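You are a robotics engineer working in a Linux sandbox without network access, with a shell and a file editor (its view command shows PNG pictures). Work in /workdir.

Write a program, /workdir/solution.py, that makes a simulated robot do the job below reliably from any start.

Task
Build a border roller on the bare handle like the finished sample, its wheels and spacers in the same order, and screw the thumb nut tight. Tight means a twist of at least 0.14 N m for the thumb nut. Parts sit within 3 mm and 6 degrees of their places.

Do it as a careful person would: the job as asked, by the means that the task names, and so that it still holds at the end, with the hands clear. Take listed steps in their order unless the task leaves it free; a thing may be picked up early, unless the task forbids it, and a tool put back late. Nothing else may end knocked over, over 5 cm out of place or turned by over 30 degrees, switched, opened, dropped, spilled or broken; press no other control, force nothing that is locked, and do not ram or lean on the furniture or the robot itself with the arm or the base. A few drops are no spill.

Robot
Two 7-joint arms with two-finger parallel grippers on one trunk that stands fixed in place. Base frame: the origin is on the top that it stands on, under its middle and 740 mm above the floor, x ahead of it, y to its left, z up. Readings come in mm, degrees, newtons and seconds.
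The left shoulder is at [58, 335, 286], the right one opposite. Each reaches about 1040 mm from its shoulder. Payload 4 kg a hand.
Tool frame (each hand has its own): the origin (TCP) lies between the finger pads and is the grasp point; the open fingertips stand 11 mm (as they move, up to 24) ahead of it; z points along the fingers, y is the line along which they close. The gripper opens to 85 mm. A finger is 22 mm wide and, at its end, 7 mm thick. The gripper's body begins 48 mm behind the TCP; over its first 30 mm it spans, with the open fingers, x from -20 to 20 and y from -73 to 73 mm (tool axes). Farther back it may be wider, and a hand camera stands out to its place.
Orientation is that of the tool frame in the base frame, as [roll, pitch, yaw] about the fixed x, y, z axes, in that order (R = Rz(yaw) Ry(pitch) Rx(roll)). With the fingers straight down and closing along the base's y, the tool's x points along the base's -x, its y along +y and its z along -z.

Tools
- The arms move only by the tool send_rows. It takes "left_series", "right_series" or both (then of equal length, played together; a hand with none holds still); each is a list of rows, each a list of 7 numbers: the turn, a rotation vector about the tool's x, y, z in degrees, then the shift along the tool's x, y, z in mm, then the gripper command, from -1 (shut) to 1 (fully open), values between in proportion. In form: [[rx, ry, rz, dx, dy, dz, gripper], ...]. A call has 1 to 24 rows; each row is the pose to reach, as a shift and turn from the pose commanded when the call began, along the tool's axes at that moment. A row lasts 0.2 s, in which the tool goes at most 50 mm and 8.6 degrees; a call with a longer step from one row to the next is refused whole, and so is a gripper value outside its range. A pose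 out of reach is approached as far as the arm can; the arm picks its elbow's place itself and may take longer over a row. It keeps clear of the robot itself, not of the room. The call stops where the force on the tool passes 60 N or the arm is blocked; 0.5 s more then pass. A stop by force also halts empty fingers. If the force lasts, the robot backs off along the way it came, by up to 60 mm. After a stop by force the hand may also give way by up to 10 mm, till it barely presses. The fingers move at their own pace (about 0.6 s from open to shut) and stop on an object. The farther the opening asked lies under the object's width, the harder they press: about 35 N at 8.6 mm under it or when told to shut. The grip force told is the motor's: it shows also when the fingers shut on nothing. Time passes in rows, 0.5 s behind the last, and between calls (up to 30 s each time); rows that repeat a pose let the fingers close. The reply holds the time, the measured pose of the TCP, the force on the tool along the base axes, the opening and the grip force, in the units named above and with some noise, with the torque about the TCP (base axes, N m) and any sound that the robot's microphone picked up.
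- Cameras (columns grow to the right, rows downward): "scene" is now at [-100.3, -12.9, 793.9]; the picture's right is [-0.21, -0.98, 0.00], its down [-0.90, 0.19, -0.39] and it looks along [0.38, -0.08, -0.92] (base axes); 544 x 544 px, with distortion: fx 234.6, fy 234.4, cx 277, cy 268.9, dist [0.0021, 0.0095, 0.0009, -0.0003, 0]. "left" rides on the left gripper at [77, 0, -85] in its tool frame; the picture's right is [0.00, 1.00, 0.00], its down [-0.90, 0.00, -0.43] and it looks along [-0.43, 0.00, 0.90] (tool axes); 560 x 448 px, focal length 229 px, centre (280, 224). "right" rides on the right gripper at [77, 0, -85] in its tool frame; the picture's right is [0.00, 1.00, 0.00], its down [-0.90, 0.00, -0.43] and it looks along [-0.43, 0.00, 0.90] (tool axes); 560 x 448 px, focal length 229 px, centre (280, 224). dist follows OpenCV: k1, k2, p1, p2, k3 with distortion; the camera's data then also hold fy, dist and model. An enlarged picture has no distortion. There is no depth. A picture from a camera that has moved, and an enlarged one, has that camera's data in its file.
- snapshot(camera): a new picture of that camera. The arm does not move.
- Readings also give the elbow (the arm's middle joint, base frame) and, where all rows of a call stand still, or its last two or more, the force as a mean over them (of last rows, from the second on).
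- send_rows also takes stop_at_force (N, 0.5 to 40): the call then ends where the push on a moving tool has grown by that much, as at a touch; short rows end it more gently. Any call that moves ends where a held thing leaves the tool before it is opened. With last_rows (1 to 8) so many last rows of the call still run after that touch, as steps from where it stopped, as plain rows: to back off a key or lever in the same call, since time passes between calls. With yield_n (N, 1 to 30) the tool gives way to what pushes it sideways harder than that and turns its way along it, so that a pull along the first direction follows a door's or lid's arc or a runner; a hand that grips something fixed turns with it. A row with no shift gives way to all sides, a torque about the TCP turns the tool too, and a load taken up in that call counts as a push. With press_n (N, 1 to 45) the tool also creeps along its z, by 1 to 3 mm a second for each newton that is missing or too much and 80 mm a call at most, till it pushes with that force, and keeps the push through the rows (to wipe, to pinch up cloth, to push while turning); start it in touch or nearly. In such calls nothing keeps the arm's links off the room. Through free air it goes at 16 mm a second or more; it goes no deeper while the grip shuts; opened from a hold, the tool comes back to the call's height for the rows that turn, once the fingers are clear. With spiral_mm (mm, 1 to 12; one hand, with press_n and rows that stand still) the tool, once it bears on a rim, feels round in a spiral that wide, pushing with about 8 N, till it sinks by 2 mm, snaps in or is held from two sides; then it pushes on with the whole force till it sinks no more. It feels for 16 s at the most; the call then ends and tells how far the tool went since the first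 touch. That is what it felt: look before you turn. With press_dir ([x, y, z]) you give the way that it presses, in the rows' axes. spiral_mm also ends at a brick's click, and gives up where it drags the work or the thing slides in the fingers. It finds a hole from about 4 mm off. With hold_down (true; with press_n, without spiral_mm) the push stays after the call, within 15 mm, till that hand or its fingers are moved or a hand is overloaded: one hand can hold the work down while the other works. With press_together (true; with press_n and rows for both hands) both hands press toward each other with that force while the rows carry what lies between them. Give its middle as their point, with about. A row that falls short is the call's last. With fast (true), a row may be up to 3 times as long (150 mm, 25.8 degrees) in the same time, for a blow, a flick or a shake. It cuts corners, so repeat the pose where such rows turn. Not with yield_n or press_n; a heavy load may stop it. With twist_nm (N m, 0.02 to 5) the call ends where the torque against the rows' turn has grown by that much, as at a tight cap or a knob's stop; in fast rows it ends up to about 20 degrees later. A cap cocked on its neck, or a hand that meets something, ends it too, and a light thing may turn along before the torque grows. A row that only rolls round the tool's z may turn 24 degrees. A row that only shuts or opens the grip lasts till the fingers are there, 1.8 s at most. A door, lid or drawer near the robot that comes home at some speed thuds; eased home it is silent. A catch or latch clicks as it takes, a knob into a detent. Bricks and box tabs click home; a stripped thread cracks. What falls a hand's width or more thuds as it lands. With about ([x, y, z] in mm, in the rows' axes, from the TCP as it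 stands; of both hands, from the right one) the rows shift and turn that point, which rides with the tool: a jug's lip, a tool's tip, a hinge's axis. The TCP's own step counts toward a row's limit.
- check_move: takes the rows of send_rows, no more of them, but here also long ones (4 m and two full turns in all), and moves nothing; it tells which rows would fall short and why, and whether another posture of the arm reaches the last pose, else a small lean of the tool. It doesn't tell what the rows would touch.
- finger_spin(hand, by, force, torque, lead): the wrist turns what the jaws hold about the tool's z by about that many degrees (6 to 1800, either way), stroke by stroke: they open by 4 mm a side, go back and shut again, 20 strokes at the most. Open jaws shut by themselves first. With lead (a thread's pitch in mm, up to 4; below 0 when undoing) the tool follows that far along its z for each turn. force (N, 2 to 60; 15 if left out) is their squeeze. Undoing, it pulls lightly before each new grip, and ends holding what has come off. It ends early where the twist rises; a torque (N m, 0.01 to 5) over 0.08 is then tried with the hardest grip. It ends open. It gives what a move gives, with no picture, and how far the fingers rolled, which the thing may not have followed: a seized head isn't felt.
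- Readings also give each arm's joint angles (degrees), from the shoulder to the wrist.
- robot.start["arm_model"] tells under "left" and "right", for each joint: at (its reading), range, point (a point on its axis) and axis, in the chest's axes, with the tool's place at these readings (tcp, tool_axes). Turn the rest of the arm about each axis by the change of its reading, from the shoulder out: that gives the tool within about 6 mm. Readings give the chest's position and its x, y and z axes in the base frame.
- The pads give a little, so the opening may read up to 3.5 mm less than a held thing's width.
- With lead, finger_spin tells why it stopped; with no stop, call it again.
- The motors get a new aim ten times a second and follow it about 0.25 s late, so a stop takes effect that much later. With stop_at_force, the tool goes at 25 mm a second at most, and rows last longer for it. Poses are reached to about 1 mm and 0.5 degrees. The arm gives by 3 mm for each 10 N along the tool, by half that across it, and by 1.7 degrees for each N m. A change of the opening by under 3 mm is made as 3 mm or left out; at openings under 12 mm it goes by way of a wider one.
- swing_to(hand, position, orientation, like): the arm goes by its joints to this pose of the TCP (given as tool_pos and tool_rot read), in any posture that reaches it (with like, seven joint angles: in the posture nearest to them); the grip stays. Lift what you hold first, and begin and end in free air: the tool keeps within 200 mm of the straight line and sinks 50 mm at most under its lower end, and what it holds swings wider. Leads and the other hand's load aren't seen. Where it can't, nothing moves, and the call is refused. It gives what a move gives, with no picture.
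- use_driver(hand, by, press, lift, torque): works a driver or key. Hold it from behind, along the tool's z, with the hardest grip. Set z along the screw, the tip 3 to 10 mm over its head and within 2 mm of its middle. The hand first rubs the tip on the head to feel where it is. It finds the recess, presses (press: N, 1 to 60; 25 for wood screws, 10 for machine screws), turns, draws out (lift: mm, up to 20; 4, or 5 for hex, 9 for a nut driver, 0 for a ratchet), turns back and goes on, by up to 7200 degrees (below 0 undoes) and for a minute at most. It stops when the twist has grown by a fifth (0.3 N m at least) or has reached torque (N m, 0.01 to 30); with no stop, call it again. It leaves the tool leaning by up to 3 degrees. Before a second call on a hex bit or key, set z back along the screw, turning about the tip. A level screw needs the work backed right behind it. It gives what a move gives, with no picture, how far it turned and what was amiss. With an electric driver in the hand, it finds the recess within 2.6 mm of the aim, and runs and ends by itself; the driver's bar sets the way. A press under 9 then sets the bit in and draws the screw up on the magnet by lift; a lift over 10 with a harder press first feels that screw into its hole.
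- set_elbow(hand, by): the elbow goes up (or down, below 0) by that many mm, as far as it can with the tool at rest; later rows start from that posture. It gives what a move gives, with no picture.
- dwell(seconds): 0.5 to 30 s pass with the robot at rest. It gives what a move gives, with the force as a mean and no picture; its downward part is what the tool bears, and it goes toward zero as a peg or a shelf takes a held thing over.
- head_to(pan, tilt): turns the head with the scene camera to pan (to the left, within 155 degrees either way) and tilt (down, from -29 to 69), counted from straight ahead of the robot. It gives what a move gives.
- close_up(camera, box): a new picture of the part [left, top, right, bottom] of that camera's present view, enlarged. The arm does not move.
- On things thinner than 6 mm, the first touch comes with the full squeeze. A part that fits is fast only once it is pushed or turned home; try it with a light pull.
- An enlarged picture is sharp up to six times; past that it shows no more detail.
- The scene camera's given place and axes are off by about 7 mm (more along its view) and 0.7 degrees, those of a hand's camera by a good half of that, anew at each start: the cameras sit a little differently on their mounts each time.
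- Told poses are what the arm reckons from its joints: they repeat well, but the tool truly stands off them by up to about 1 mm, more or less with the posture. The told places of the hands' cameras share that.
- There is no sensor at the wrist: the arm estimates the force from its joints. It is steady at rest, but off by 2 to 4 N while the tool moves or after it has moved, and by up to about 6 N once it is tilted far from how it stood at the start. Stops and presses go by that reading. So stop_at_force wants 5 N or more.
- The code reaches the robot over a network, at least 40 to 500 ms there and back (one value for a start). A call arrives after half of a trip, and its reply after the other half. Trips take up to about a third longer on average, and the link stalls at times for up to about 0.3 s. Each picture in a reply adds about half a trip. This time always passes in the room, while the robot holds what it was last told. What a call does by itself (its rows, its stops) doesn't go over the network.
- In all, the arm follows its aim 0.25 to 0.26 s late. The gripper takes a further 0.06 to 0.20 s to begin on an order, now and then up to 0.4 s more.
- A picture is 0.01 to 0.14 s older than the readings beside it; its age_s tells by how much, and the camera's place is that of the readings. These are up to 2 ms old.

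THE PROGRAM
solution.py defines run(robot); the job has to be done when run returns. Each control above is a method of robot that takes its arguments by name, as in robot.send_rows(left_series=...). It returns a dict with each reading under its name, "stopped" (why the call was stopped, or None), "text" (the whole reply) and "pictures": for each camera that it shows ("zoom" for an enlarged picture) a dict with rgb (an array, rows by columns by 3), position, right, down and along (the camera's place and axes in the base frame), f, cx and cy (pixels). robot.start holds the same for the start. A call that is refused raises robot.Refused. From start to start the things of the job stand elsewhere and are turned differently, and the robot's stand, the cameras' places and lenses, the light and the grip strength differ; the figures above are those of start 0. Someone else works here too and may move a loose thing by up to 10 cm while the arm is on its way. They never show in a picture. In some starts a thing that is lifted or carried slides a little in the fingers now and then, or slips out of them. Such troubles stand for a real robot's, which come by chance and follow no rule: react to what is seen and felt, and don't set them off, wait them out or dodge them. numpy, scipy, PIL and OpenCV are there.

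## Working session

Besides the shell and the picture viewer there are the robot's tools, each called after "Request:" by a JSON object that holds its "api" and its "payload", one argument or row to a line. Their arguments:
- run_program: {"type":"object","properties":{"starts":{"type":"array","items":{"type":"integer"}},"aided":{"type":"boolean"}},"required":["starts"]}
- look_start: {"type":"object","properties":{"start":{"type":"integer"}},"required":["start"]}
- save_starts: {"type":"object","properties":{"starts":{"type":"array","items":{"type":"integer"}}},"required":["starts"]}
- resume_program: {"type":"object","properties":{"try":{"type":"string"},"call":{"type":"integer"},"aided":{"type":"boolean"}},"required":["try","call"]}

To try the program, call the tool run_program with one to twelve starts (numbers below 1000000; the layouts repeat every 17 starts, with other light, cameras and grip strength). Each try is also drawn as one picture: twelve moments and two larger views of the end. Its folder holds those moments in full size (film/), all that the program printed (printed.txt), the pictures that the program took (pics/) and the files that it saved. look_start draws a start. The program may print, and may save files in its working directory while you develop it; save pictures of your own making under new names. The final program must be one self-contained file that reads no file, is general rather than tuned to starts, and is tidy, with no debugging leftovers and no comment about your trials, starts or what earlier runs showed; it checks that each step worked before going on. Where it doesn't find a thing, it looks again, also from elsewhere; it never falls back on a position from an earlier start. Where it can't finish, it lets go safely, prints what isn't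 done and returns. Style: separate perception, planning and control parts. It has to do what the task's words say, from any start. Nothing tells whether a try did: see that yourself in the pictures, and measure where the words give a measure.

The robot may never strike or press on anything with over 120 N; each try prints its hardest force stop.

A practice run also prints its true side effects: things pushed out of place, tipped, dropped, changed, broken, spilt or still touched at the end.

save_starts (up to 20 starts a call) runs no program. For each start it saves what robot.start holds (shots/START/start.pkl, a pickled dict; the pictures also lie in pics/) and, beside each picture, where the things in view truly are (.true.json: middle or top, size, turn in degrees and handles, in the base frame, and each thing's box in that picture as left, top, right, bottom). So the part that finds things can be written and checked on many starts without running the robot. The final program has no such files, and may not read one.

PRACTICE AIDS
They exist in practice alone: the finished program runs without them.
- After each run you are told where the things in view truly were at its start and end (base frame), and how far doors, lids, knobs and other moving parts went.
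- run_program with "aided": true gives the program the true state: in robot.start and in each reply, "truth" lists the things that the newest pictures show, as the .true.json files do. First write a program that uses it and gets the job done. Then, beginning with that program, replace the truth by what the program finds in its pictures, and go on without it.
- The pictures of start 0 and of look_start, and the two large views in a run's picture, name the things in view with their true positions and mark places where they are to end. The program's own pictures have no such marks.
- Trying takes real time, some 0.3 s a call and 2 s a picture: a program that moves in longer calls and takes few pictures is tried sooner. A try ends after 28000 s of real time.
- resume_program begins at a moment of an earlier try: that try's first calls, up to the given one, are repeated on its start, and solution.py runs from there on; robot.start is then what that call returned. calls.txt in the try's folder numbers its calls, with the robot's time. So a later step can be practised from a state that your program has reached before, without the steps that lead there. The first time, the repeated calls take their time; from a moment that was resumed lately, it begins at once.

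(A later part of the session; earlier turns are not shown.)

```bash
cd /workdir; cat src/33_sample.py src/35_calib.py src/40_kinematics.py src/45_plans.py
```

```text
def wheel_colour(views, pose):
    """The colour of a stacked wheel between the dark stamps on its side, or None."""
    colours = []
    for view in views:
        facing = bearing(pose.to_local(view.camera.p))
        points = [26 * heading(facing + a) + z * UP for a in range(-50, 51, 3) for z in np.linspace(2, 12, 8)]
        colours += list(view.colours(pose.to_world(points)))
    if len(colours) < 50:
        return None
    vivid = sorted(colours, key=np.ptp)[-len(colours) // 3:]
    return np.median(vivid, 0)


def read_stack(views, pose):
    """The wheels and spacers on the roller at this pose, from the bottom up; None if that is not clear."""
    fits = []
    for kinds in set(itertools.permutations([WHEEL] * 3 + [SPACER] * 2)):
        layers = list(zip(kinds, seats((CORE, *kinds))[1:]))
        outside = Shape(rims=[(z + h, kind.width / 2 - 0.4, 0, 1.0) for kind, z in layers for h in (0.4, kind.height - 0.4)],
                        solids=[(z, z + kind.height, kind.width / 2 - 0.6, 0, -1, 0) for kind, z in layers])
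        fits.append((refine(views, outside, pose, windows=(1.2, 0.8), slack=(0.3, 0.3, 0.1))[0], layers))
    fits.sort(key=lambda fit: -fit[0])
    log('stack', [(round(s, 2), ''.join(k.name[0] for k, _ in l)) for s, l in fits[:3]])  # DBG
    stack = [Thing(kind, pose.along(z), colour=wheel_colour(views, pose.along(z)) if kind is WHEEL else None)
             for kind, z in fits[0][1]]
    clear = fits[0][0] > fits[1][0] + 0.03 and all(thing.colour is not None for thing in stack if thing.kind is WHEEL)
    return stack if clear else None


def solve_mount(sightings, height):
    """The camera's offset from its told pose, from sightings of one point at a known height.

    A sighting is (told camera pose, the point in the camera's frame).
    Returns the offset, the point, and the largest disagreement left, in mm.
    """
    def unpack(x):
        return Pose(x[:3], Rotation.from_rotvec(x[3:6], degrees=True).as_matrix())

    def misses(x):
        for told, seen in sightings:
            miss = (told @ unpack(x)).to_local(x[6:]) - seen
            depth = miss @ unit(seen)
            yield miss - depth * unit(seen), depth * (150 / np.linalg.norm(seen)) ** 2

    def residuals(x):
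        rows = [np.append(side / 0.2, depth / 1.0) for side, depth in misses(x)]
        return np.hstack(rows + [x[:3] / 4.0, x[3:6] / 0.5, (x[8] - height) / 0.5])

    first = np.mean([told.to_world(seen) for told, seen in sightings], 0)
    x = least_squares(residuals, np.hstack([np.zeros(6), first]), loss='soft_l1', f_scale=2).x
    return unpack(x), x[6:], max(np.linalg.norm(side) for side, _ in misses(x))


# ----------------------------------------------------------------------------
# Planning: the robot's shape and reach
# ----------------------------------------------------------------------------

FULL_OPENING = 85.0
READY_POSTURE = (0, 25, -40, 88, 15, 75, 0)    # elbow up, fingers down


def fingertip(opening):
    """How far the fingertips stand ahead of the TCP; they swing forward as they shut."""
    def swing(width):
        return np.sqrt(57.0 ** 2 - (width / 2 - 5.5) ** 2)
    return 11.0 + swing(opening) - swing(FULL_OPENING)


def hand_spheres(opening):
    """Spheres (x, y, z, radius) in the tool frame that cover the hand and the wrist."""
    half, tip = opening / 2, fingertip(opening)
    balls = []
    for side in (-1, 1):
        for x in (-8, 0, 8):
            balls += [(x, side * (half + 3.5), tip - back, 3.5) for back in (3.5, 9)]
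            balls += [(x * 0.6, side * (half + 7), tip - back, 7) for back in (15, 25, 35)]
        for t in np.linspace(0, 1, 4):
            y, z = (1 - t) * (half + 22) + t * 60, (1 - t) * (tip - 53) - t * 78
            balls += [(x, side * y, z, 13) for x in (-6, 6)]
        balls += [(x, side * y, -156, 18) for x in (45, 64) for y in (10, 30)]
    balls += [(0, y, -68, 20) for y in (-20, 0, 20)]
    balls += [(48, 0, -92, 15), (48, 0, -110, 15), (-48, 0, -93, 17), (-48, 0, -110, 17), (58, 0, -115, 12),
              (80, 0, -100, 22)]
    balls += [(0, 0, z, 42) for z in range(-115, -320, -34)]
    return np.array(balls, float)


def tool_facing(direction, yaw):
    """The tool's axes with the fingers along direction and the camera looking toward yaw."""
    level = np.column_stack([-heading(yaw), heading(yaw + 90), -UP])
    return shortest_turn(-UP, unit(direction)) @ level


class Linkage:
    """Forward and inverse kinematics of one arm, for many postures at once."""

    def __init__(self, start, name):
        model = start['arm_model'][name]
        chest = Pose(start['chest position'], np.transpose(start['chest axes']))
        self.rest, self.limits = np.radians(model['at']), np.radians(model['range'])
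        self.points = chest.to_world(model['point'])
        self.axes = unit(np.array(model['axis']) @ chest.R.T)
        self.tool = chest @ Pose(model['tcp'], Rotation.from_matrix(np.transpose(model['tool_axes'])).as_matrix())
        self.shoulder = self.points[1]

    def forward(self, q):
        """Each joint's point and axis, and the tool's position and axes."""
        q = np.atleast_2d(q)
        R, t = np.tile(np.eye(3), (len(q), 1, 1)), np.zeros((len(q), 3))
        points, axes = np.empty((2, len(q), 7, 3))
        for j in range(7):
            points[:, j], axes[:, j] = R @ self.points[j] + t, R @ self.axes[j]
            R = R @ Rotation.from_rotvec((q[:, j:j + 1] - self.rest[j]) * self.axes[j]).as_matrix()
            t = points[:, j] - R @ self.points[j]
        return points, axes, R @ self.tool.p + t, R @ self.tool.R

    def _step(self, q, p, R, free=np.ones(7)):
        """The least change of the joints that takes the tool toward a pose, and how far off it is."""
        points, axes, tcp, tool = self.forward(q)
        miss = np.hstack([(p - tcp) / 300, Rotation.from_matrix(R @ tool.transpose(0, 2, 1)).as_rotvec()])
        J = np.concatenate([np.cross(axes, tcp[:, None] - points) / 300, axes], 2) * free[:, None]
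        step = (J @ np.linalg.solve(J.transpose(0, 2, 1) @ J + 3e-4 * np.eye(6), miss[..., None]))[..., 0]
        return step * np.minimum(1, 0.4 / (np.abs(step).max(1, keepdims=True) + 1e-9)), np.linalg.norm(miss, axis=1)

    def inverse(self, poses, rolls):
        """Elbow-up joint angles for each pose, given the upper arm's roll, and whether they reach it."""
        p, R = np.array([pose.p for pose in poses]), np.array([pose.R for pose in poses])
        wrist = p - R[:, :, 2] * np.linalg.norm(self.tool.p - self.points[5]) - self.shoulder
        q = np.tile(np.radians(READY_POSTURE), (len(p), 1))
        ready = self.forward(q[0])[0][0, 5] - self.shoulder
        q[:, 0] += self.axes[0, 2] * (np.arctan2(wrist[:, 1], wrist[:, 0]) - np.arctan2(ready[1], ready[0]))
        spin = self.forward(q)[3].transpose(0, 2, 1) @ R
        q[:, 6] += np.sign(self.axes[6] @ self.tool.axis) * np.arctan2(spin[:, 1, 0] - spin[:, 0, 1],
                                                                       spin[:, 0, 0] + spin[:, 1, 1])
        for _ in range(25):
            q[:, 2] += np.clip(rolls - q[:, 2], -0.2, 0.2)
            step, miss = self._step(q, p, R, free=np.arange(7) != 2)
            q += step
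        return wrap(q, 2 * np.pi), miss < 0.005

    def follow(self, joints, path):
        """The joint angles that the arm takes along a path of rows; None if it loses the path."""
        q, track = np.radians([joints]), []
        for pose in path:
            for _ in range(3):
                step, miss = self._step(q, pose.p, pose.R)
                q = q + step
            if miss[0] > 0.005:
                return None
            track.append(q[0])
        return np.array(track)

    def bulk(self, joints):
        """The arm as an obstacle for the other arm."""
        points, _, tcp, _ = (x[0] for x in self.forward(np.radians(joints)))
        links = [(points[1] * [1, 1, 0], points[1], 55), (points[1], points[3], 55), (points[3], points[5], 55),
                 (points[5], points[6], 50), (points[6], tcp, 75)]
        return Obstacles(drums=[(Pose(a, shortest_turn(UP, b - a)), radius, np.linalg.norm(b - a)) for a, b, radius in links])

    def strain(self, q, surroundings):
        """What each posture costs; infinite if it will not do.

        Good postures keep the joints off their ends, and the elbow ahead of the shoulder and in the clear.
        """
        spare = np.degrees(np.minimum(q - self.limits[:, 0], self.limits[:, 1] - q))
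        points = self.forward(q)[0]
        t = np.linspace(0, 1, 7)[:, None]
        links = [points[:, None, a] + t * (points[:, None, b] - points[:, None, a]) for a, b in ((1, 3), (3, 5))]
        gap = surroundings.distance(np.concatenate(links, 1)).min(1) - 55
        elbow = points[:, 3] - self.shoulder
        outward = np.sign(self.shoulder[1]) * elbow[:, 1] - elbow[:, 0]
        cost = (np.maximum(0, 1 - spare / [25, 25, 25, 20, 25, 25, 50]) ** 2).sum(1) * 4
        cost += np.maximum(0, 1 - gap / 110) ** 2 * 4 + (np.degrees(q[:, 2]) / 45 + 1) ** 2 * 0.2
        cost += np.maximum(0, outward) / 50
        cost[(spare.min(1) < 4) | (spare[:, 6] < 8) | (gap < 25) | (outward > 90) | (elbow[:, 2] < 60)] = np.inf
        return cost

    def postures(self, poses, surroundings):
        """The best joint angles (degrees) for each pose, and their cost: infinite where there are none."""
        rolls = np.radians([-60, -45, -30, -10, 15])
        q, reached = self.inverse([pose for pose in poses for _ in rolls], np.tile(rolls, len(poses)))
        cost = np.where(reached, self.strain(q, surroundings), np.inf).reshape(len(poses), len(rolls))
        return np.degrees(q.reshape(len(poses), len(rolls), 7)[np.arange(len(poses)), cost.argmin(1)]), cost.min(1)


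class Obstacles:
    """Boxes and cylinders that a hand has to keep clear of."""

    def __init__(self, boxes=(), drums=()):
        self.boxes, self.drums = list(boxes), list(drums)

    def __add__(self, other):
        return Obstacles(self.boxes + other.boxes, self.drums + other.drums)

    def distance(self, points):
        """Each point's distance from the nearest obstacle; negative inside one."""
        gaps = []
        for pose, low, high in self.boxes:
            local = pose.to_local(points)
            gaps.append(np.maximum(low - local, local - high))
        for pose, radius, height in self.drums:
            local = pose.to_local(points)
            gaps.append(np.stack([np.hypot(local[..., 0], local[..., 1]) - radius,
                                  np.maximum(-local[..., 2], local[..., 2] - height)], -1))
        nearest = np.full(np.shape(points)[:-1], 1000.0)
        for gap in gaps:
            nearest = np.minimum(nearest, np.linalg.norm(np.maximum(gap, 0), axis=-1) + np.minimum(gap.max(-1), 0))
        return nearest

    def clearance(self, poses, balls):
        """For each tool pose, how far the tool's spheres stay from the obstacles."""
        centres = np.array([pose.to_world(balls[:, :3]) for pose in poses])
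        return (self.distance(centres) - balls[:, 3]).min(1)


TRUNK = Obstacles(boxes=[(Pose(), (-122, -27, 45), (78, 27, 112))],
                  drums=[(Pose(), 51, 60), (Pose((4, 0, 104), turn((0, 1, 0), -14.5)), 18, 700)])


# ----------------------------------------------------------------------------
# Planning: grasps, places and routes
# ----------------------------------------------------------------------------

CROSSING_HEIGHT = 116.0    # whatever stays above this clears an upright axle and the sample
FINGERS_DOWN = np.diag([-1.0, 1.0, -1.0])


@dataclass
class Option:
    """A way to do something: where the tool works, where it comes in from, and what that costs."""
    cost: float
    pose: Pose
    entry: Pose
    opening: float = FULL_OPENING


def bulk(things):
    drums = [(thing.pose.along(z0), radius, z1 - z0) for thing in things for z0, z1, radius in thing.kind.drums]
    boxes = [(thing.pose, *box) for thing in things if thing.kind.has_grip for box in (GRIP_BOX, TANG_BOX)]
    return Obstacles(boxes, drums)


def ground(board):
    return Obstacles([(Pose(), (-2000, -2000, -50), (2000, 2000, 0)), (board, (*-BOARD_HALF, -5), (*BOARD_HALF, BOARD_TOP))])


def load_spheres(kind, pose):
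    """Spheres (x, y, z, radius) that cover a thing in this pose."""
    balls = []
    for z0, z1, radius in kind.drums:
        half = (z1 - z0) / 2
        if half < radius:
            balls += [(*point, half) for point in ring(z0 + half, radius - half, 12)]
        else:
            balls += [(0, 0, z, radius) for z in np.linspace(z0 + radius, z1 - radius, 8)]
    if kind.has_grip:
        balls += [(x, y, 10, 10) for x in range(30, 145, 10) for y in (-3, 3)]
    balls = np.array(balls, float)
    return np.column_stack([pose.to_world(balls[:, :3]), balls[:, 3]])


def backed_off(tool, way, balls, obstacles, gap, most):
    """How far the tool has to move along a direction to leave a gap to the obstacles; infinite if over most."""
    steps = np.arange(0, most, 0.5)
    centres = tool.to_world(balls[:, :3]) + steps[:, None, None] * way
    clear = (obstacles.distance(centres) - balls[:, 3]).min(1) > gap
    return steps[clear.argmax()] if clear.any() else np.inf


def pinches(frames, leans, width, span, floor):
    """Options to shut along the y of each (cost, frame), with the fingertips as far down its z as the floor allows.

    The thing's sides reach from the frame's origin up to span.
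    """
    options = []
    for spare, extra in ((18, 0), (9, 1.5)):
        tips = np.vstack([hand_spheres(width), hand_spheres(width + spare)])
        tips = tips[tips[:, 2] > 0]
        for (cost, frame), lean in itertools.product(frames, leans):
            R = FINGERS_DOWN @ turn((0, 1, 0), lean)
            tool = frame @ Pose(R @ [6 * np.sign(lean), 0, -fingertip(width)], R)
            rise = backed_off(tool, frame.axis, tips, floor, 0.5, span - 4.5)
            if tool.axis[2] < -0.5 and np.isfinite(rise):
                tool = tool.shifted(rise * frame.axis)
                options.append(Option(cost + extra + abs(lean) / 6 + max(0, 8 - span + rise), tool, tool.along(-40), width + spare))
    return options


def grasps(thing, floor):
    """The ways to take a thing."""
    kind, pose = thing.kind, thing.pose
    leans = (0, 10, -10, 20, -20, 28, -28)
    if kind.has_grip:
        frames = [((x - 63) / 10, (pose @ Pose((x, 0, 2))).spun(a)) for x in (63, 75, 90) for a in (0, 180)]
        return pinches(frames, leans, kind.width, 16, floor)
    if pose.tilt > 45:
        under = Pose(pose.along(max(kind.height - 18, kind.height / 2)).p - 7 * UP)
        frames = [(0, under.spun(bearing(pose.axis) + a)) for a in (0, 180)]
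        options = pinches(frames, range(-50, 51, 10), kind.width, 12, floor)
        for option in options:
            option.cost += angle_between(-option.pose.axis, pose.axis) / 2
        return options
    spins = np.arange(0, 360, kind.period) + kind.period / 2 - 90 if kind.flats else np.arange(0, 360, 15)
    foot = {CORE: kind.height - 26, WHEEL: 3.0, NUT: 3.0}.get(kind, -1.0)
    return pinches([(0, pose.along(foot).spun(a)) for a in spins], leans, kind.width, kind.height - foot, floor)


def holds(handle, floor):
    """The ways to hold the handle by the end of its grip, leaning away from the axle."""
    return [option for side in (1, -1) for option in pinches(
        [((125 - x) / 30, (handle.pose @ Pose((x, 0, 4))).spun(90 - 90 * side)) for x in (125, 110, 95)],
        side * np.array([20, 30, 40]), handle.kind.width, 14, floor)]


def in_sight(options, eye, thing, others):
    """The options, dearer where other things would hide the thing from the camera on the way in."""
    share = np.linspace(0.15, 1, 12)
    for option in options:
        line = thing.middle + share[:, None] * ((option.entry @ eye).p - thing.middle)
        option.cost += np.clip((thing.kind.rim[1] * (1 - share) - others.distance(line)).max() / 3, 0, 6)
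    return options


def sweep(handle):
    """The room that a hand needs to turn the nut."""
    return Obstacles(drums=[(handle.pose.along(z), radius, 300) for z, radius in ((85, 40), (115, 70), (175, 104))])


def lifted(pose, balls, height):
    """The pose raised till none of the tool's spheres is under the height."""
    lowest = (pose.to_world(balls[:, :3])[:, 2] - balls[:, 3]).min()
    return pose.shifted(max(0.0, height - lowest) * UP)


def crowding(gap, least, ample):
    """The cost of coming this near to something."""
    return np.where(gap < least, np.inf, 5 * np.maximum(0, 1 - gap / ample) ** 2)


def cheapest_first(options):
    return sorted((option for option in options if np.isfinite(option.cost)), key=lambda option: option.cost)


def choose(options, hand, width, floor, things, surroundings, batch=40):
    """The best option that the hand can carry out with a thing of this width, or None.

    floor, things and surroundings are obstacles: the first may be skimmed, the last is the robot itself.
    """
    for option in options:
        balls = hand_spheres(option.opening)
        shut = hand_spheres(width)
        way = straight_path([option.entry, option.pose], step=15) + [option.entry, lifted(option.entry, balls, CROSSING_HEIGHT)]
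        option.cost += (crowding(min(floor.clearance([option.pose], b)[0] for b in (balls, shut)), 0.0, 0.5)
                        + crowding(things.clearance(way, balls).min(), 1.5, 8)
                        + crowding(surroundings.clearance(way, balls).min(), 4, 25)
                        + hand.pose.angle_to(option.pose) / 120)
    options = cheapest_first(options)
    for first in range(0, len(options), batch):
        some = options[first:first + batch]
        ends = [pose for option in some for pose in (option.pose, option.entry)]
        for option, strain in zip(some, hand.linkage.postures(ends, surroundings)[1].reshape(-1, 2)):
            option.cost += strain.max()
        if cheapest_first(some):
            return cheapest_first(some)[0]
    return None


def routes(start, goal, balls, height):
    """Paths of rows from start to goal that cross above a height: the direct one, then detours."""
    high = [lifted(pose, balls, height) for pose in (start, goal)]
    rotation = Rotation.from_matrix(goal.R @ start.R.T).as_rotvec(degrees=True)
    middle = (high[0].p + high[1].p) / 2
    halfway = Rotation.from_rotvec(rotation / 2, degrees=True).as_matrix() @ start.R
    turns = [halfway] + ([turn(UP, 180) @ halfway] if abs(rotation[2]) > 90 else [])
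    for R, aside in itertools.product(turns, (0, 70, 140)):
        across = straight_path([high[0], Pose(middle + [aside, 0, 0], R), high[1]], step=40, turn_step=7.5)
        yield straight_path([start, high[0]]) + [lifted(pose, balls, height) for pose in across] + [goal]


def free_places(board, kind, obstacles, yaws, margin=12.0):
    """Upright poses on the board for a thing, each with the room that is left round it."""
    balls = load_spheres(kind, Pose())
    steps = [np.arange(-half + 30, half - 29, 15) for half in BOARD_HALF]
    poses = [Pose(board.to_world([u, v, BOARD_TOP])).spun(yaw) for u, v, yaw in itertools.product(*steps, yaws)]
    on_board = [(np.abs(board.to_local(pose.to_world(balls[:, :3]))[:, :2]) + balls[:, 3:] < BOARD_HALF - margin).all()
                for pose in poses]
    poses = list(itertools.compress(poses, on_board))
    return list(zip(poses, obstacles.clearance(poses, balls)))


def handle_lies_well(board, pose, shoulder, slack=0.0):
    """Whether a handle lies flat on the board, its grip toward the holding arm but not too near that arm's shoulder."""
    ends = board.to_local(pose.to_world([[0, 0, 0], [110, 0, 0]]))[:, :2]
    wrist = pose.to_world([250, 0, 0]) - shoulder
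    return (pose.tilt < 2 and (np.abs(ends) < BOARD_HALF - 18 + slack).all() and abs(pose.p[0] - 380) < 110 + slack
            and abs(pose.yaw + 118) < 58 + slack and np.hypot(*wrist[:2]) > 268 - slack)


def handle_places(board, handle, obstacles, shoulder, away=0.0, most=24):
    """(cost, pose) for the roomiest and nearest places where the handle would lie well, at least so far away."""
    places = [(np.linalg.norm(pose.p - handle.pose.p) / 100 + max(0, 45 - room) / 6
               + max(0, 110 - obstacles.distance(pose.along(60).p)) / 10 + abs(board.to_local(pose.p)[1]) / 30, pose)
              for pose, room in free_places(board, handle.kind, obstacles, range(-165, -69, 10), margin=4)
              if room > 8 and handle_lies_well(board, pose, shoulder, slack=-8)
              and np.linalg.norm((pose.p - handle.pose.p)[:2]) >= away]
    return sorted(places, key=lambda place: place[0])[:most]


def part_places(board, load, near, obstacles, shoulder, most=8):
    """(cost, pose) for roomy places near a point to stand a held part on, or else to lay it on, its top away from the arm."""
    kind = load.kind
    spots = [(np.linalg.norm(pose.p - near) / 100 + max(0, 60 - room) / 6 + max(0, 280 - pose.p[0]) / 30
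              + abs(board.to_local(pose.p)[1]) / 40, pose)
             for pose, room in free_places(board, kind, obstacles, [0], margin=20) if room > 20]
    across = bearing(load.pose.R[1]) - 90
    places = []
    for (cost, spot), yaw in itertools.product(sorted(spots, key=lambda spot: spot[0])[:most], range(0, 360, 30)):
        places.append((cost, spot.spun(yaw)))
        if load.pose.tilt < 135 and heading(yaw) @ (spot.p - shoulder) > 0:
            lying = Pose(spot.p + kind.rim[1] * UP - kind.height / 2 * heading(yaw), on_its_side(kind, yaw))
            places += [(cost + 20, lying.spun(a - across)) for a in (0, 180)]
    return places


def released(tool, width, obstacles, gap=0.8):
    """The tool's pose, raised till the hand is clear of the obstacles."""
    return tool.shifted(min(60, backed_off(tool, UP, hand_spheres(width), obstacles, gap, 60)) * UP)


def holds_well(load):
    """Whether a part, posed in the tool frame, is held so that it can go on the axle."""
    lean = 180 - load.pose.tilt
    return lean < 3.5 and abs(load.pose.p[0]) < 1.8 if load.kind is NUT else lean < 33


def followed(tool, before, thing):
    """A tool pose that was meant for a thing's former pose, moved along with the thing."""
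    spin = bearing(thing.pose.R.T @ before.R[:, 0])
    twin = thing.pose if thing.kind.has_grip else thing.pose.spun(spin - wrap(spin, thing.kind.period))
    moved = twin @ before.inverse() @ tool
    return moved.shifted((tool.p - moved.p)[2] * UP) if max(before.tilt, twin.tilt) < 2 else moved
```

```bash
cd /workdir; cat src/50_control.py; cat dev/dbg.py dev/drop.py dev/q.py dev/lib.py dev/sub.py
```

```text
# ----------------------------------------------------------------------------
# Control
# ----------------------------------------------------------------------------

SWING_SAG = 50.0
LOAD_SAG = 8.0     # a load may slide down in the fingers
TOUCH = 7.0        # N


class Trouble(Exception):
    """A step did not work out."""


class Rig:
    """The robot, its two hands and its latest readings."""

    def __init__(self, robot):
        self.robot, self.readings = robot, robot.start
        self.left, self.right = Hand(self, 'left'), Hand(self, 'right')

    def call(self, control, **arguments):
        try:
            reply = getattr(self.robot, control)(**arguments)
        except self.robot.Refused as refusal:
            raise Trouble(f'{control} was refused: {refusal}') from None
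        if 'left_tool_pos' in reply:
            self.readings = reply
        return reply

    def close_up(self, camera, box, mount=Pose()):
        box = [int(round(x)) for x in box]
        return View(self.call('close_up', camera=camera, box=box)['pictures']['zoom'], mount)

    def look_ahead(self, pan, tilt):
        self.call('head_to', pan=pan, tilt=tilt)
        size = np.array(self.robot.start['pictures']['scene']['rgb'].shape[1::-1])
        return self.close_up('scene', [*(0.2 * size), *(0.8 * size)])


class Hand:
    """One arm with its gripper and its camera."""

    def __init__(self, rig, name):
        self.rig, self.name = rig, name
        self.linkage = Linkage(rig.robot.start, name)
        self.aim = self.pose
        self.opening = FULL_OPENING
        self.load = None    # the held thing, with its pose in the tool frame
        self.mount = Pose()
        self._lens = View(rig.robot.start['pictures'][name])
        self._eye = self.pose.inverse() @ self._lens.told

    def _read(self, what):
        return self.rig.readings[f'{self.name}_{what}']

    @property
    def pose(self):
        return Pose(self._read('tool_pos'), Rotation.from_euler('xyz', self._read('tool_rot'), degrees=True).as_matrix())

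    @property
    def joints(self):
        return np.array(self._read('joint angles'), float)

    @property
    def width(self):
        return float(self._read('grip_width'))

    @property
    def force(self):
        return np.array(self._read('contact_force'), float)

    @property
    def eye(self):
        """The camera's pose in the tool frame."""
        return self._eye @ self.mount

    @property
    def surroundings(self):
        """The rest of the robot."""
        other = self.rig.right if self is self.rig.left else self.rig.left
        return TRUNK + other.linkage.bulk(other.joints)

    @property
    def spheres(self):
        balls = hand_spheres(min(self.width, FULL_OPENING))
        return np.vstack([balls, load_spheres(self.load.kind, self.load.pose)]) if self.load else balls

    def _send(self, poses, **options):
        """Plays the poses as rows; returns why the hand stopped early, or None."""
        steps = [self.aim.inverse() @ pose for pose in poses]
        rows = [[*Rotation.from_matrix(step.R).as_rotvec(degrees=True), *step.p, 2 * self.opening / FULL_OPENING - 1]
                for step in steps]
        stopped = self.rig.call('send_rows', **{f'{self.name}_series': np.array(rows).tolist()}, **options)['stopped']
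        # The joints stick and slip round their aim, so a small miss is only partly believed.
        astray = stopped or 'press_n' in options or self.miss(poses[-1]) > 2.5
        self.aim = self.pose if astray else poses[-1].toward(self.pose, 0.3)
        return stopped

    def use(self, control, **arguments):
        """Runs one of the robot's own motions; returns its reply."""
        reply = self.rig.call(control, hand=self.name, **arguments)
        self.aim = self.pose
        return reply

    def move(self, *waypoints, step=45.0, **options):
        """Goes straight through the waypoints; returns why it stopped early, or None."""
        path = straight_path([self.aim, *waypoints], step)
        for first in range(0, len(path), 24):
            stopped = self._send(path[first:first + 24], **options)
            if stopped:
                return stopped
        return None

    def go(self, *waypoints, step=45.0):
        """Moves through free air, and makes sure that the hand got there."""
        for attempt in range(3):
            stopped = self.move(*waypoints[-1 if attempt else 0:], step=step)
            self.check_load()
            if stopped:
                raise Trouble(f'the {self.name} hand was {stopped}')
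            if self.miss(waypoints[-1]) < 2.5:
                return
        raise Trouble(f'the {self.name} hand fell short of its goal')

    def miss(self, goal):
        """How far the hand is from a pose, in mm; a degree counts as one."""
        return max(np.linalg.norm(self.pose.p - goal.p), self.pose.angle_to(goal))

    def grip(self, opening):
        self.opening = float(np.clip(opening, 0, FULL_OPENING))
        self._send([self.aim] * 3)

    @property
    def has_load(self):
        return self.load is not None and self.width > self.load.kind.width - 6

    def check_load(self):
        if self.load and not self.has_load:
            lost, self.load = self.load, None
            raise Trouble(f'the {lost.kind.name} slipped out of the fingers')

    def let_go(self):
        self.grip(self.load.kind.width + 16)
        self.load = None

    def lower_and_let_go(self):
        """Feels straight down till the load rests on something, and leaves it there."""
        self.move(self.aim.shifted(-self.aim.p[2] * UP), step=5, stop_at_force=TOUCH)
        self.let_go()

    def rise(self):
        """Goes straight up, to above the things on the table."""
        above = lifted(self.aim, self.spheres, CROSSING_HEIGHT)
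        if self.miss(above) > 3:
            self.go(above, step=20)

    def spin(self, degrees, pitch, torque):
        """Screws what is between the fingers clockwise and ends open; returns whether it resisted with this torque."""
        self.load = None
        for _ in range(8):
            reply = self.use('finger_spin', by=float(np.clip(degrees, 20, 1800)), lead=pitch, torque=torque)
            self.opening = self.width
            degrees -= reply['fingers rolled']
            if reply['stopped'] or degrees < 20:
                break
        return 'twist' in (reply['stopped'] or '')

    def route(self, goal, then=(), height=CROSSING_HEIGHT):
        """A path of rows to the goal that suits the arm, also for the poses that come after; or None."""
        balls, surroundings = self.spheres, self.surroundings
        least = min(12.0, surroundings.clearance([self.pose, goal], balls).min() - 1)
        for path in routes(self.pose, goal, balls, height + LOAD_SAG * bool(self.load)):
            if surroundings.clearance(path, balls).min() > least:
                track = self.linkage.follow(self.joints, path + straight_path([goal, *then]))
                if track is not None and np.isfinite(self.linkage.strain(track, surroundings)).all():
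                    return path
        return None

    def swing(self, goal, then=()):
        """Goes by the joints to a place over the goal, in the posture that suits the last pose best."""
        above = lifted(goal, self.spheres, CROSSING_HEIGHT + SWING_SAG)
        joints, strain = self.linkage.postures([[goal, *then][-1]], self.surroundings)
        track = self.linkage.follow(joints[0], straight_path([*then[::-1], goal, above]))
        if track is None or not np.isfinite(strain[0]):
            raise Trouble(f'the {self.name} hand cannot reach {np.round(goal.p)}')
        self.move(lifted(self.pose, self.spheres, CROSSING_HEIGHT + SWING_SAG))
        self.use('swing_to', position=above.p.tolist(), like=np.degrees(track[-1]).tolist(),
                 orientation=Rotation.from_matrix(above.R).as_euler('xyz', degrees=True).tolist())

    def travel(self, goal, then=(), height=CROSSING_HEIGHT):
        """Takes the hand over the things on the table to a pose, ready to go on through the poses in then."""
        path = self.route(goal, then, height)
        if path is None:
            self.swing(goal, then)
        self.go(*(path or [goal]))

    def look(self, point, half):
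        """An enlarged picture that reaches half (mm) round the point."""
        lens = self._lens
        lens.camera = self.pose @ self.eye
        reach = np.clip(half * lens.scale(point) / lens.size[1], 1 / 13, 1 / 2) * lens.size
        middle = np.clip(lens.project(point) + 0.5, reach, lens.size - reach)
        return self.rig.close_up(self.name, [*(middle - reach), *(middle + reach)], self.mount)



import pickle as _pk, time as _tm
def _pack(pic):
    d=dict(pic); d['rgb']=cv2.imencode('.png',np.ascontiguousarray(pic['rgb'][:,:,::-1]))[1]; return d
_LOG=open('log.txt','w'); np.set_printoptions(precision=2,suppress=True,linewidth=200,legacy='1.25')
def log(*a):
    print(*[np.round(x,2) if isinstance(x,(np.ndarray,float)) else x for x in a],file=_LOG,flush=True)
_call=Rig.call
_N=[0]
def _dcall(self,control,**k):
    _N[0]+=1
    try: r=_call(self,control,**k)
    except Trouble as e:
        log('#',_N[0],control,'REFUSED',e); raise
    h=k.get('hand') or ('right' if 'right_series' in k else 'left')
    if control=='close_up':
        _pk.dump((_pack(r['pictures']['zoom']),dict({a:b for a,b in self.readings.items() if a not in('pictures','text','arm_model')},mount=(self.left.mount.p,self.left.mount.R)),r.get('truth'),getattr(self,'tag','')),open('z%04d.pkl'%_N[0],'wb'))
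        log('#',_N[0],'close_up',k['camera'],getattr(self,'tag',''))
    elif control=='check_move':
        if 'short' in r['text']: log('#',_N[0],r['text'])
    elif h+'_tool_pos' in r:
        extra=[l for l in r['text'].split('\n') if not l.startswith(('left_','right_','chest','head pan','time_s','left joints','right joints'))]
        log('#',_N[0],r['time_s'],control,h,{a:b for a,b in k.items() if not a.endswith('series') and a not in('hand','position','orientation','like')} or '',r[h+'_tool_pos'],r[h+'_tool_rot'],'F',r[h+'_contact_force'],'T',r[h+'_torque'],'w',r[h+'_grip_width'],r[h+'_grasp_force'],'q',[round(x) for x in r[h+'_joint angles']],' | '.join(extra))
    return r
Rig.call=_dcall

# practice only: lets loads fall, to try the recovery
import random as _rnd
_R=_rnd.Random(); _DROPS={}
_send0=Hand._send
def _dsend(self,poses,**o):
    if self.load is not None and self.opening==0 and self.width>5:
        k=self.load.kind.name
        if not hasattr(_R,'s'): _R.s=1; _R.seed(int(abs(self.rig.robot.start['left_tool_pos'][0])*10)+SEED)
        if len(poses)>=2 and self.miss(poses[-1])>8 and _DROPS.get(k,0)<QUOTA.get(k,0) and _R.random()<CHANCE:
            _DROPS[k]=_DROPS.get(k,0)+1
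            n=_R.randrange(1,len(poses)+1)
            steps=[self.aim.inverse()@p for p in poses]
            w=2*(self.load.kind.width+8)/85-1
            rows=[[*Rotation.from_matrix(s.R).as_rotvec(degrees=True),*s.p,-1 if i<n-1 else w] for i,s in enumerate(steps)][:n+2]
            rows+=[rows[-1]]*(3 if len(rows)<21 else 0)
            log('DROP',k,poses[n-1].p)
            self.rig.call('send_rows',left_series=np.array(rows).tolist(),**o); self.aim=self.pose
            self.rig.call('send_rows',left_series=[[0,0,0,0,0,20*0,-1]]*3)
            return 'stopped: dropped'
    return _send0(self,poses,**o)
Hand._send=_dsend
SEED=1; CHANCE=0.35; QUOTA={'core':1,'wheel':2,'spacer':2,'end collar':1,'thumb nut':2,'handle':1}
import glob,pickle,sys,json,time,os
for _f in sorted(glob.glob('/workdir/src/*.py')): exec(compile(open(_f).read(),_f,'exec'))
np.set_printoptions(precision=2,suppress=True,linewidth=200)
def load(f): return pickle.load(open(f,'rb'))
def draw(view,items,up=1):
    im=np.clip(view.image,0,255).astype(np.uint8)[:,:,::-1].copy()
    if up>1: im=cv2.resize(im,None,fx=up,fy=up,interpolation=cv2.INTER_CUBIC)
    for k,(shape,pose) in enumerate(items):
        pts,_,w=view.outline(shape,pose)
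        for u in view.project(pose.to_world(pts)):
            if np.abs(u).max()<5000: cv2.circle(im,tuple(np.round(((u+.5)*up-.5)*16).astype(int)),12,[(0,0,255),(255,255,0),(0,255,0)][k%3],-1,cv2.LINE_AA,4)
    return im
def sheet(ims,cols,f='/workdir/dev/m.png',W=None,H=None,labels=None):
    W=W or max(i.shape[1] for i in ims); H=H or max(i.shape[0] for i in ims); out=[]
    for k,im in enumerate(ims):
        s=min(W/im.shape[1],H/im.shape[0],1); im=cv2.resize(im,None,fx=s,fy=s,interpolation=cv2.INTER_AREA)
        c=np.zeros((H,W,3),np.uint8); c[:im.shape[0],:im.shape[1]]=im[:H,:W]
        if labels: cv2.putText(c,str(labels[k]),(3,13),0,0.45,(0,255,255),1)
        out.append(c)
    while len(out)%cols: out.append(np.zeros((H,W,3),np.uint8))
    cv2.imwrite(f,np.vstack([np.hstack(out[i:i+cols]) for i in range(0,len(out),cols)]))
def loadz(f):
    pic,rd,truth,tag=load(f); pic=dict(pic); pic['rgb']=cv2.imdecode(pic['rgb'],1)[:,:,::-1]; return pic,rd,truth,tag
def log(*a): print(*[np.round(x,2) if isinstance(x,(np.ndarray,float)) else x for x in a])
def viewz(f):
    pic,rd,tr,tag=loadz(f); v=View(pic,Pose(*rd['mount'])); v.rd,v.truth,v.tag=rd,tr,tag; return v
def tool(v,h='left'): return Pose(v.rd[h+'_tool_pos'],Rotation.from_euler('xyz',v.rd[h+'_tool_rot'],degrees=True).as_matrix())
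np.set_printoptions(legacy='1.25')
class FakeRobot:
    class Refused(Exception): pass
    def __init__(s,n): s.start=load(f'/workdir/shots/{n}/start.pkl')
def fake_job(run,n=None):
    """job with the readings of the last close-up of a run"""
    vs=[viewz(f) for f in sorted(glob.glob(f'/workdir/runs/{run}/z*.pkl'))]
    j=Job(FakeRobot(int(run.split('start')[1])%17)); v=vs[-1] if n is None else vs[n]
    j.rig.readings=v.rd; j.hand.mount=Pose(*vs[-1].rd['mount']); j.hand.aim=j.hand.pose; j.holder.aim=j.holder.pose
    l=[l for l in open(f'/workdir/runs/{run}/log.txt') if l.startswith('board')][0].replace('[',' ').replace(']',' ').split()
    j.board=Pose([float(x) for x in l[1:4]]).spun(float(l[4]))
    return j,vs
def sub(p,*pairs):
    p='/workdir/src/'+p; s=open(p).read()
    for a,b in pairs:
        if isinstance(a,tuple):
            i=s.index(a[0]); j=s.index(a[1],i+1); s=s[:i]+b+s[j:]
        else:
            assert a in s,a
            s=s.replace(a,b)
    open(p,'w').write(s)
```

```bash
cd /workdir; sed -n 1,290p src/60_job.py
```

```text
# ----------------------------------------------------------------------------
# The job
# ----------------------------------------------------------------------------

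HOLDER_REST = Pose((380, -470, 300), tool_facing(-UP, -60))
BUILDER_REST = Pose((380, 400, 300), tool_facing(-UP, 60))
TWISTS = (0.3, 0.23, 0.18)     # N m; a lesser one serves if the fingers slip first
PITCH = 1.0
SEAT_TOLERANCE = 1.8
ATTEMPTS = 6


class Crowded(Trouble):
    """A hand has no room to work."""


def aiming(point, offset, R):
    """The tool pose with these axes that has the point at this offset in its own frame."""
    return Pose(point - R @ offset, R)


def same_part(thing, wanted):
    if thing.kind is not wanted.kind:
        return False
    return thing.kind is not WHEEL or abs(wrap(hue(thing.colour) - hue(wanted.colour))) < 35


class Job:
    """The left hand builds; the right hand holds the handle while the nut is tightened."""

    def __init__(self, robot):
        self.rig = Rig(robot)
        self.hand, self.holder = self.rig.left, self.rig.right
        self.board = self.sample = self.handle = None
        self.loose = []     # the parts that lie about
        self.fitted = []    # the kinds of those on the axle, from the bottom up
        self.to_fit = []    # the parts that are still to go on, in their order
        self.key = 0.0      # how the core is turned
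        self.cramped = False    # whether the handle's place has proved too tight

    def things(self, but=None):
        return [thing for thing in (self.sample, self.handle, *self.loose) if thing and thing is not but]

    # Looking round

    def look(self, point, half):
        view = self.hand.look(point, half)
        view.board = self.board
        return view

    def find_board(self):
        for pan, tilt in ((0, 62), (15, 55), (-15, 55)):
            self.board = find_board(self.rig.look_ahead(pan, tilt))
            if self.board:
                return
            self.hand.travel(BUILDER_REST)
        raise Trouble('the parts board is not in sight')

    def overviews(self, shift=0.0, inward=30.0):
        views = []
        self.hand.opening = FULL_OPENING
        for u in np.linspace(300, -320, 5):
            middle = self.board.to_world([u + shift, inward, 10])
            self.hand.travel(aiming(middle, (20, 0, 290), tool_facing(-UP, self.board.yaw)))
            self.rig.tag = 'survey'  # DBG
            views.append(self.look(middle, 145))
        return views

    def calibrate(self):
        """Learns how the camera sits on the hand, by looking at the sample's nut from all round."""
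        top = self.sample.pose.along(SAMPLE.height).p
        sightings, miss = [], np.inf
        for yaw, offset in ((90, (40, 80, 190)), (0, (15, 0, 45)), (90, (15, 0, 45)), (180, (15, 0, 45)),
                            (270, (15, 0, 45)), (225, (-20, -80, 150))):
            self.hand.travel(aiming(top, offset, tool_facing(-UP, yaw)))
            self.rig.tag = 'calib'  # DBG
            view = self.look(top - 8 * UP, 38)
            seen = locate(view, SAMPLE, [Pose(top).along(-SAMPLE.height)], 20)
            if seen:
                sightings.append((view.told, view.camera.to_local(seen.pose.along(SAMPLE.height).p)))
                self.hand.mount, top, miss = solve_mount(sightings, BOARD_TOP + SAMPLE.height)
        log('mount', len(sightings), self.hand.mount.p, Rotation.from_matrix(self.hand.mount.R).as_rotvec(degrees=True), top, miss)  # DBG
        if len(sightings) < 5 or miss > 1.0:
            self.hand.mount = Pose()
            raise Trouble('the views of the sample do not agree')
        self.sample.pose = Pose(top, self.sample.pose.upright().R).along(-SAMPLE.height)

    def read_sample(self):
        middle = self.sample.pose.along(45).p
        views = []
        for aside in (0, 50, -50):
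            yaw = bearing(middle - self.board.p) + aside
            self.hand.travel(aiming(middle, (-40, 0, 150), tool_facing(heading(yaw) * 0.6 - UP, yaw)))
            self.rig.tag = 'order'  # DBG
            views.append(self.look(middle, 60))
            stack = read_stack(views, self.sample.pose)
            if stack:
                return stack
        raise Trouble('the order of the sample cannot be made out')

    def study(self):
        """Finds the board, the sample and the loose things, and reads the order of the parts."""
        self.holder.travel(HOLDER_REST)
        self.find_board()
        views = self.overviews()
        self.sample = find_roller(views, SAMPLE) or find_roller(self.overviews(shift=75), SAMPLE)
        if self.sample is None:
            raise Trouble('the sample is not in sight')
        self.calibrate()
        stack = self.read_sample()
        for view in views:
            view.camera = view.told @ self.hand.mount
        self.board = refine(views, BOARD, self.board, windows=(12, 6, 3, 1.5), slack=(30, 0.1, 0.1))[1]
        log('board', self.board.p, self.board.yaw)  # DBG
        for view in views:
            view.board = self.board
        self.take_stock(views)
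        self.to_fit = [Thing(CORE, None), *stack, Thing(COLLAR, None), Thing(NUT, None)]

    def find_handle(self, views):
        """The handle with the fitted parts, and perhaps with the next one; or None."""
        stacks = [self.fitted] + [[*self.fitted, part.kind] for part in self.to_fit[:1]]
        return best_of(find_roller(views, roller(stack), [self.sample]) for stack in stacks)

    def take_stock(self, views):
        self.handle = self.find_handle(views)
        self.loose = []
        self.loose = find_parts(views, self.things())
        if not self.fitted and not any(thing.kind is CORE for thing in self.loose):
            self.loose += filter(None, [best_of(find_lying_core(view, self.things()) for view in views)])
        log('stock', *[f'\n   {t.kind.name} {t.score:.2f} {t.middle.round(1)} t{t.pose.tilt:.0f} y{t.pose.yaw:.0f} {t.colour}' for t in self.things()])  # DBG

    def search(self, found, what):
        """Looks over the table, from one place after another, till found() gives something."""
        for shift, inward in ((0, 30), (75, 30), (-40, 90)):
            if found():
                break
            self.take_stock(self.overviews(shift, inward))
        if not found():
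            raise Trouble(f'the {what} is nowhere in sight')
        return found()

    def look_again(self, thing, reach):
        """Brings a thing's pose up to date; returns by how much it has changed."""
        kind = thing.kind
        self.rig.tag = 'again ' + kind.name  # DBG
        if kind.has_grip:
            view = self.look(thing.pose.to_world([35, 0, 35]), 80 + reach)
        else:
            view = self.look(thing.middle, max(kind.rim[1], kind.height / 2) + 6 + reach)
        seen = locate_again(view, thing, reach)
        log('again', kind.name, seen and (round(seen.score, 2), seen.pose.p, round(seen.pose.tilt, 1), round(seen.pose.yaw, 1)))  # DBG
        if seen is None or not (kind.has_grip or same_part(seen, thing)):
            raise Trouble(f'the {kind.name} is not where it was')
        change = np.linalg.norm(seen.middle - thing.middle) + angle_between(seen.pose.axis, thing.pose.axis) / 2
        thing.pose = seen.pose
        return change

    # Taking and putting

    def best(self, options, hand, width, but=None, reserved=Obstacles()):
        option = choose(options, hand, width, ground(self.board), bulk(self.things(but)), hand.surroundings + reserved)
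        if option is None:
            raise Crowded(f'the {hand.name} hand has no room to work')
        log('option', round(option.cost, 1), option.pose.p, 'lean', round(180 - option.pose.tilt), 'yaw', round(wrap(option.pose.yaw + 180 - 135) + 135), 'open', option.opening)  # DBG
        return option

    def best_grasp(self, thing):
        options = in_sight(grasps(thing, ground(self.board)), self.hand.eye, thing, bulk(self.things(but=thing)))
        return self.best(options, self.hand, thing.kind.width)

    def approach(self, thing):
        """Brings the open hand to just short of a thing that it has looked at there; returns the grasp."""
        hand = self.hand
        grasp = self.best_grasp(thing)
        hand.opening = FULL_OPENING
        hand.travel(lifted(grasp.entry, hand.spheres, CROSSING_HEIGHT), then=[grasp.entry, grasp.pose])
        self.look_again(thing, 20)
        if thing.kind.has_grip:
            grasp = self.best_grasp(thing)
            hand.opening = grasp.opening
            hand.travel(grasp.entry, then=[grasp.pose])
            return grasp
        for _ in range(3):
            grasp = self.best_grasp(thing)
            hand.opening = grasp.opening
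            if hand.miss(grasp.entry) > 8:
                hand.travel(grasp.entry, then=[grasp.pose], height=CROSSING_HEIGHT - 10)
            before = thing.pose
            if self.look_again(thing, 10) < 4:
                grasp.pose = followed(grasp.pose, before, thing)
                return grasp
        raise Trouble(f'the {thing.kind.name} does not keep still')

    def close_on(self, hand, grasp, kind):
        """Takes the open fingers to a grasp, feeling their way, and shuts them."""
        hand.go(grasp.pose.along(-22))
        hand.move(grasp.pose, step=5, stop_at_force=TOUCH)
        if hand.miss(grasp.pose) > 3.0:
            raise Trouble(f'the fingers met something on the way to the {kind.name}')
        hand.grip(0)
        if not -4 < hand.width - kind.width < 4:
            hand.grip(grasp.opening)
            raise Trouble(f'the fingers missed the {kind.name}')

    def pick(self, thing):
        hand = self.hand
        self.close_on(hand, self.approach(thing), thing.kind)
        hand.load = Thing(thing.kind, hand.pose.inverse() @ thing.pose, colour=thing.colour)
        if thing in self.loose:
            self.loose.remove(thing)
        clear = hand.aim.shifted(12 * (thing.pose.axis if thing.pose.tilt < 45 else UP))
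        hand.go(clear, clear.shifted(20 * UP))

    def look_in_hand(self):
        hand, load = self.hand, self.hand.load
        expected = hand.pose @ load.pose
        self.rig.tag = 'held ' + load.kind.name  # DBG
        view = self.look(expected.along(load.kind.height / 2).p, max(load.kind.rim[1], load.kind.height / 2) + 10)
        view.blockers = [(FINGER, hand.pose.shifted(hand.pose.R @ [0, side * (load.kind.width / 2 + 3.5), fingertip(hand.width)]))
                         for side in (-1, 1)]
        hand.check_load()
        score, pose = locate_held(view, load.kind, expected)
        log('held', round(score, 2), (hand.pose.inverse() @ pose).p, (hand.pose.inverse() @ pose).axis * 57.3, 'was', load.pose.p, load.pose.axis * 57.3)  # DBG
        if score < 0.45:
            raise Trouble(f'the {load.kind.name} cannot be made out between the fingers')
        load.pose = hand.pose.inverse() @ pose

    def put_down(self, places):
        """Sets the load down at the best of these (cost, pose) and lets go; returns it."""
        hand, load = self.hand, self.hand.load
        tools = [(cost, pose @ load.pose.inverse()) for cost, pose in places]
        tools = [(cost, released(tool, load.kind.width, ground(self.board), gap=0.2)) for cost, tool in tools]
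        choice = self.best([Option(cost, tool, tool.shifted(25 * UP), load.kind.width + 16) for cost, tool in tools],
                           hand, load.kind.width, but=self.handle if load.kind.has_grip else None)
        hand.travel(choice.entry, then=[choice.pose])
        hand.move(choice.pose.shifted(-1.5 * UP), step=2, stop_at_force=TOUCH)
        hand.check_load()
        hand.let_go()
        hand.go(hand.aim.along(-25))
        return Thing(load.kind, choice.pose @ load.pose, colour=load.colour)

    def set_aside(self):
        """Stands the part in the hand on a free place on the board; returns it."""
        hand = self.hand
        self.loose.append(self.put_down(part_places(self.board, hand.load, hand.pose.p, bulk(self.things()), hand.linkage.shoulder)))
        return self.loose[-1]

    def places_for_handle(self, away=0.0):
        return handle_places(self.board, self.handle, bulk(self.things(but=self.handle)), self.holder.linkage.shoulder, away)

    def settle_handle(self):
        """Sees to it that the handle lies where both hands have room to work on it."""
        self.search(lambda: self.handle, 'handle')
        lies_well = partial(handle_lies_well, self.board, shoulder=self.holder.linkage.shoulder)
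        if self.cramped or not lies_well(self.handle.pose):
            places = self.places_for_handle(away=60 * self.cramped)
            self.cramped = False
            if not places:
                raise Trouble('there is no room for the handle')
            self.pick(self.handle)
            self.handle = self.put_down(places)
            self.hand.opening = FULL_OPENING
            self.hand.rise()
            self.look_again(self.handle, 20)
        if not lies_well(self.handle.pose):
            raise Trouble('the handle does not lie well')

    # Stacking

    def spindle(self, extra=None):
        """Looks at the top of the axle, and brings the handle's place and the core's turn up to date."""
        hand = self.hand
        self.rig.tag = 'spindle'  # DBG
        view = self.look(self.axle().along(75 if self.fitted else 55).p, 30)
        if hand.load:
            view.blockers = [(hand.load.kind.shape, hand.pose @ hand.load.pose)]
        seen = locate_spindle(view, self.axle(), self.fitted, extra)
        if seen is None:
            raise Trouble('the handle is not where it was')
        self.key = seen.yaw
        self.handle.pose = Pose(seen.p, self.handle.pose.upright().R)

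    def axle(self):
        """The pose of the axle's foot, turned like the core."""
        return Pose(self.handle.pose.p).spun(self.key)

    def seat(self, kind):
        """Where a part of this kind is to sit next."""
        return self.axle().along(seats([*self.fitted, kind])[-1])
```

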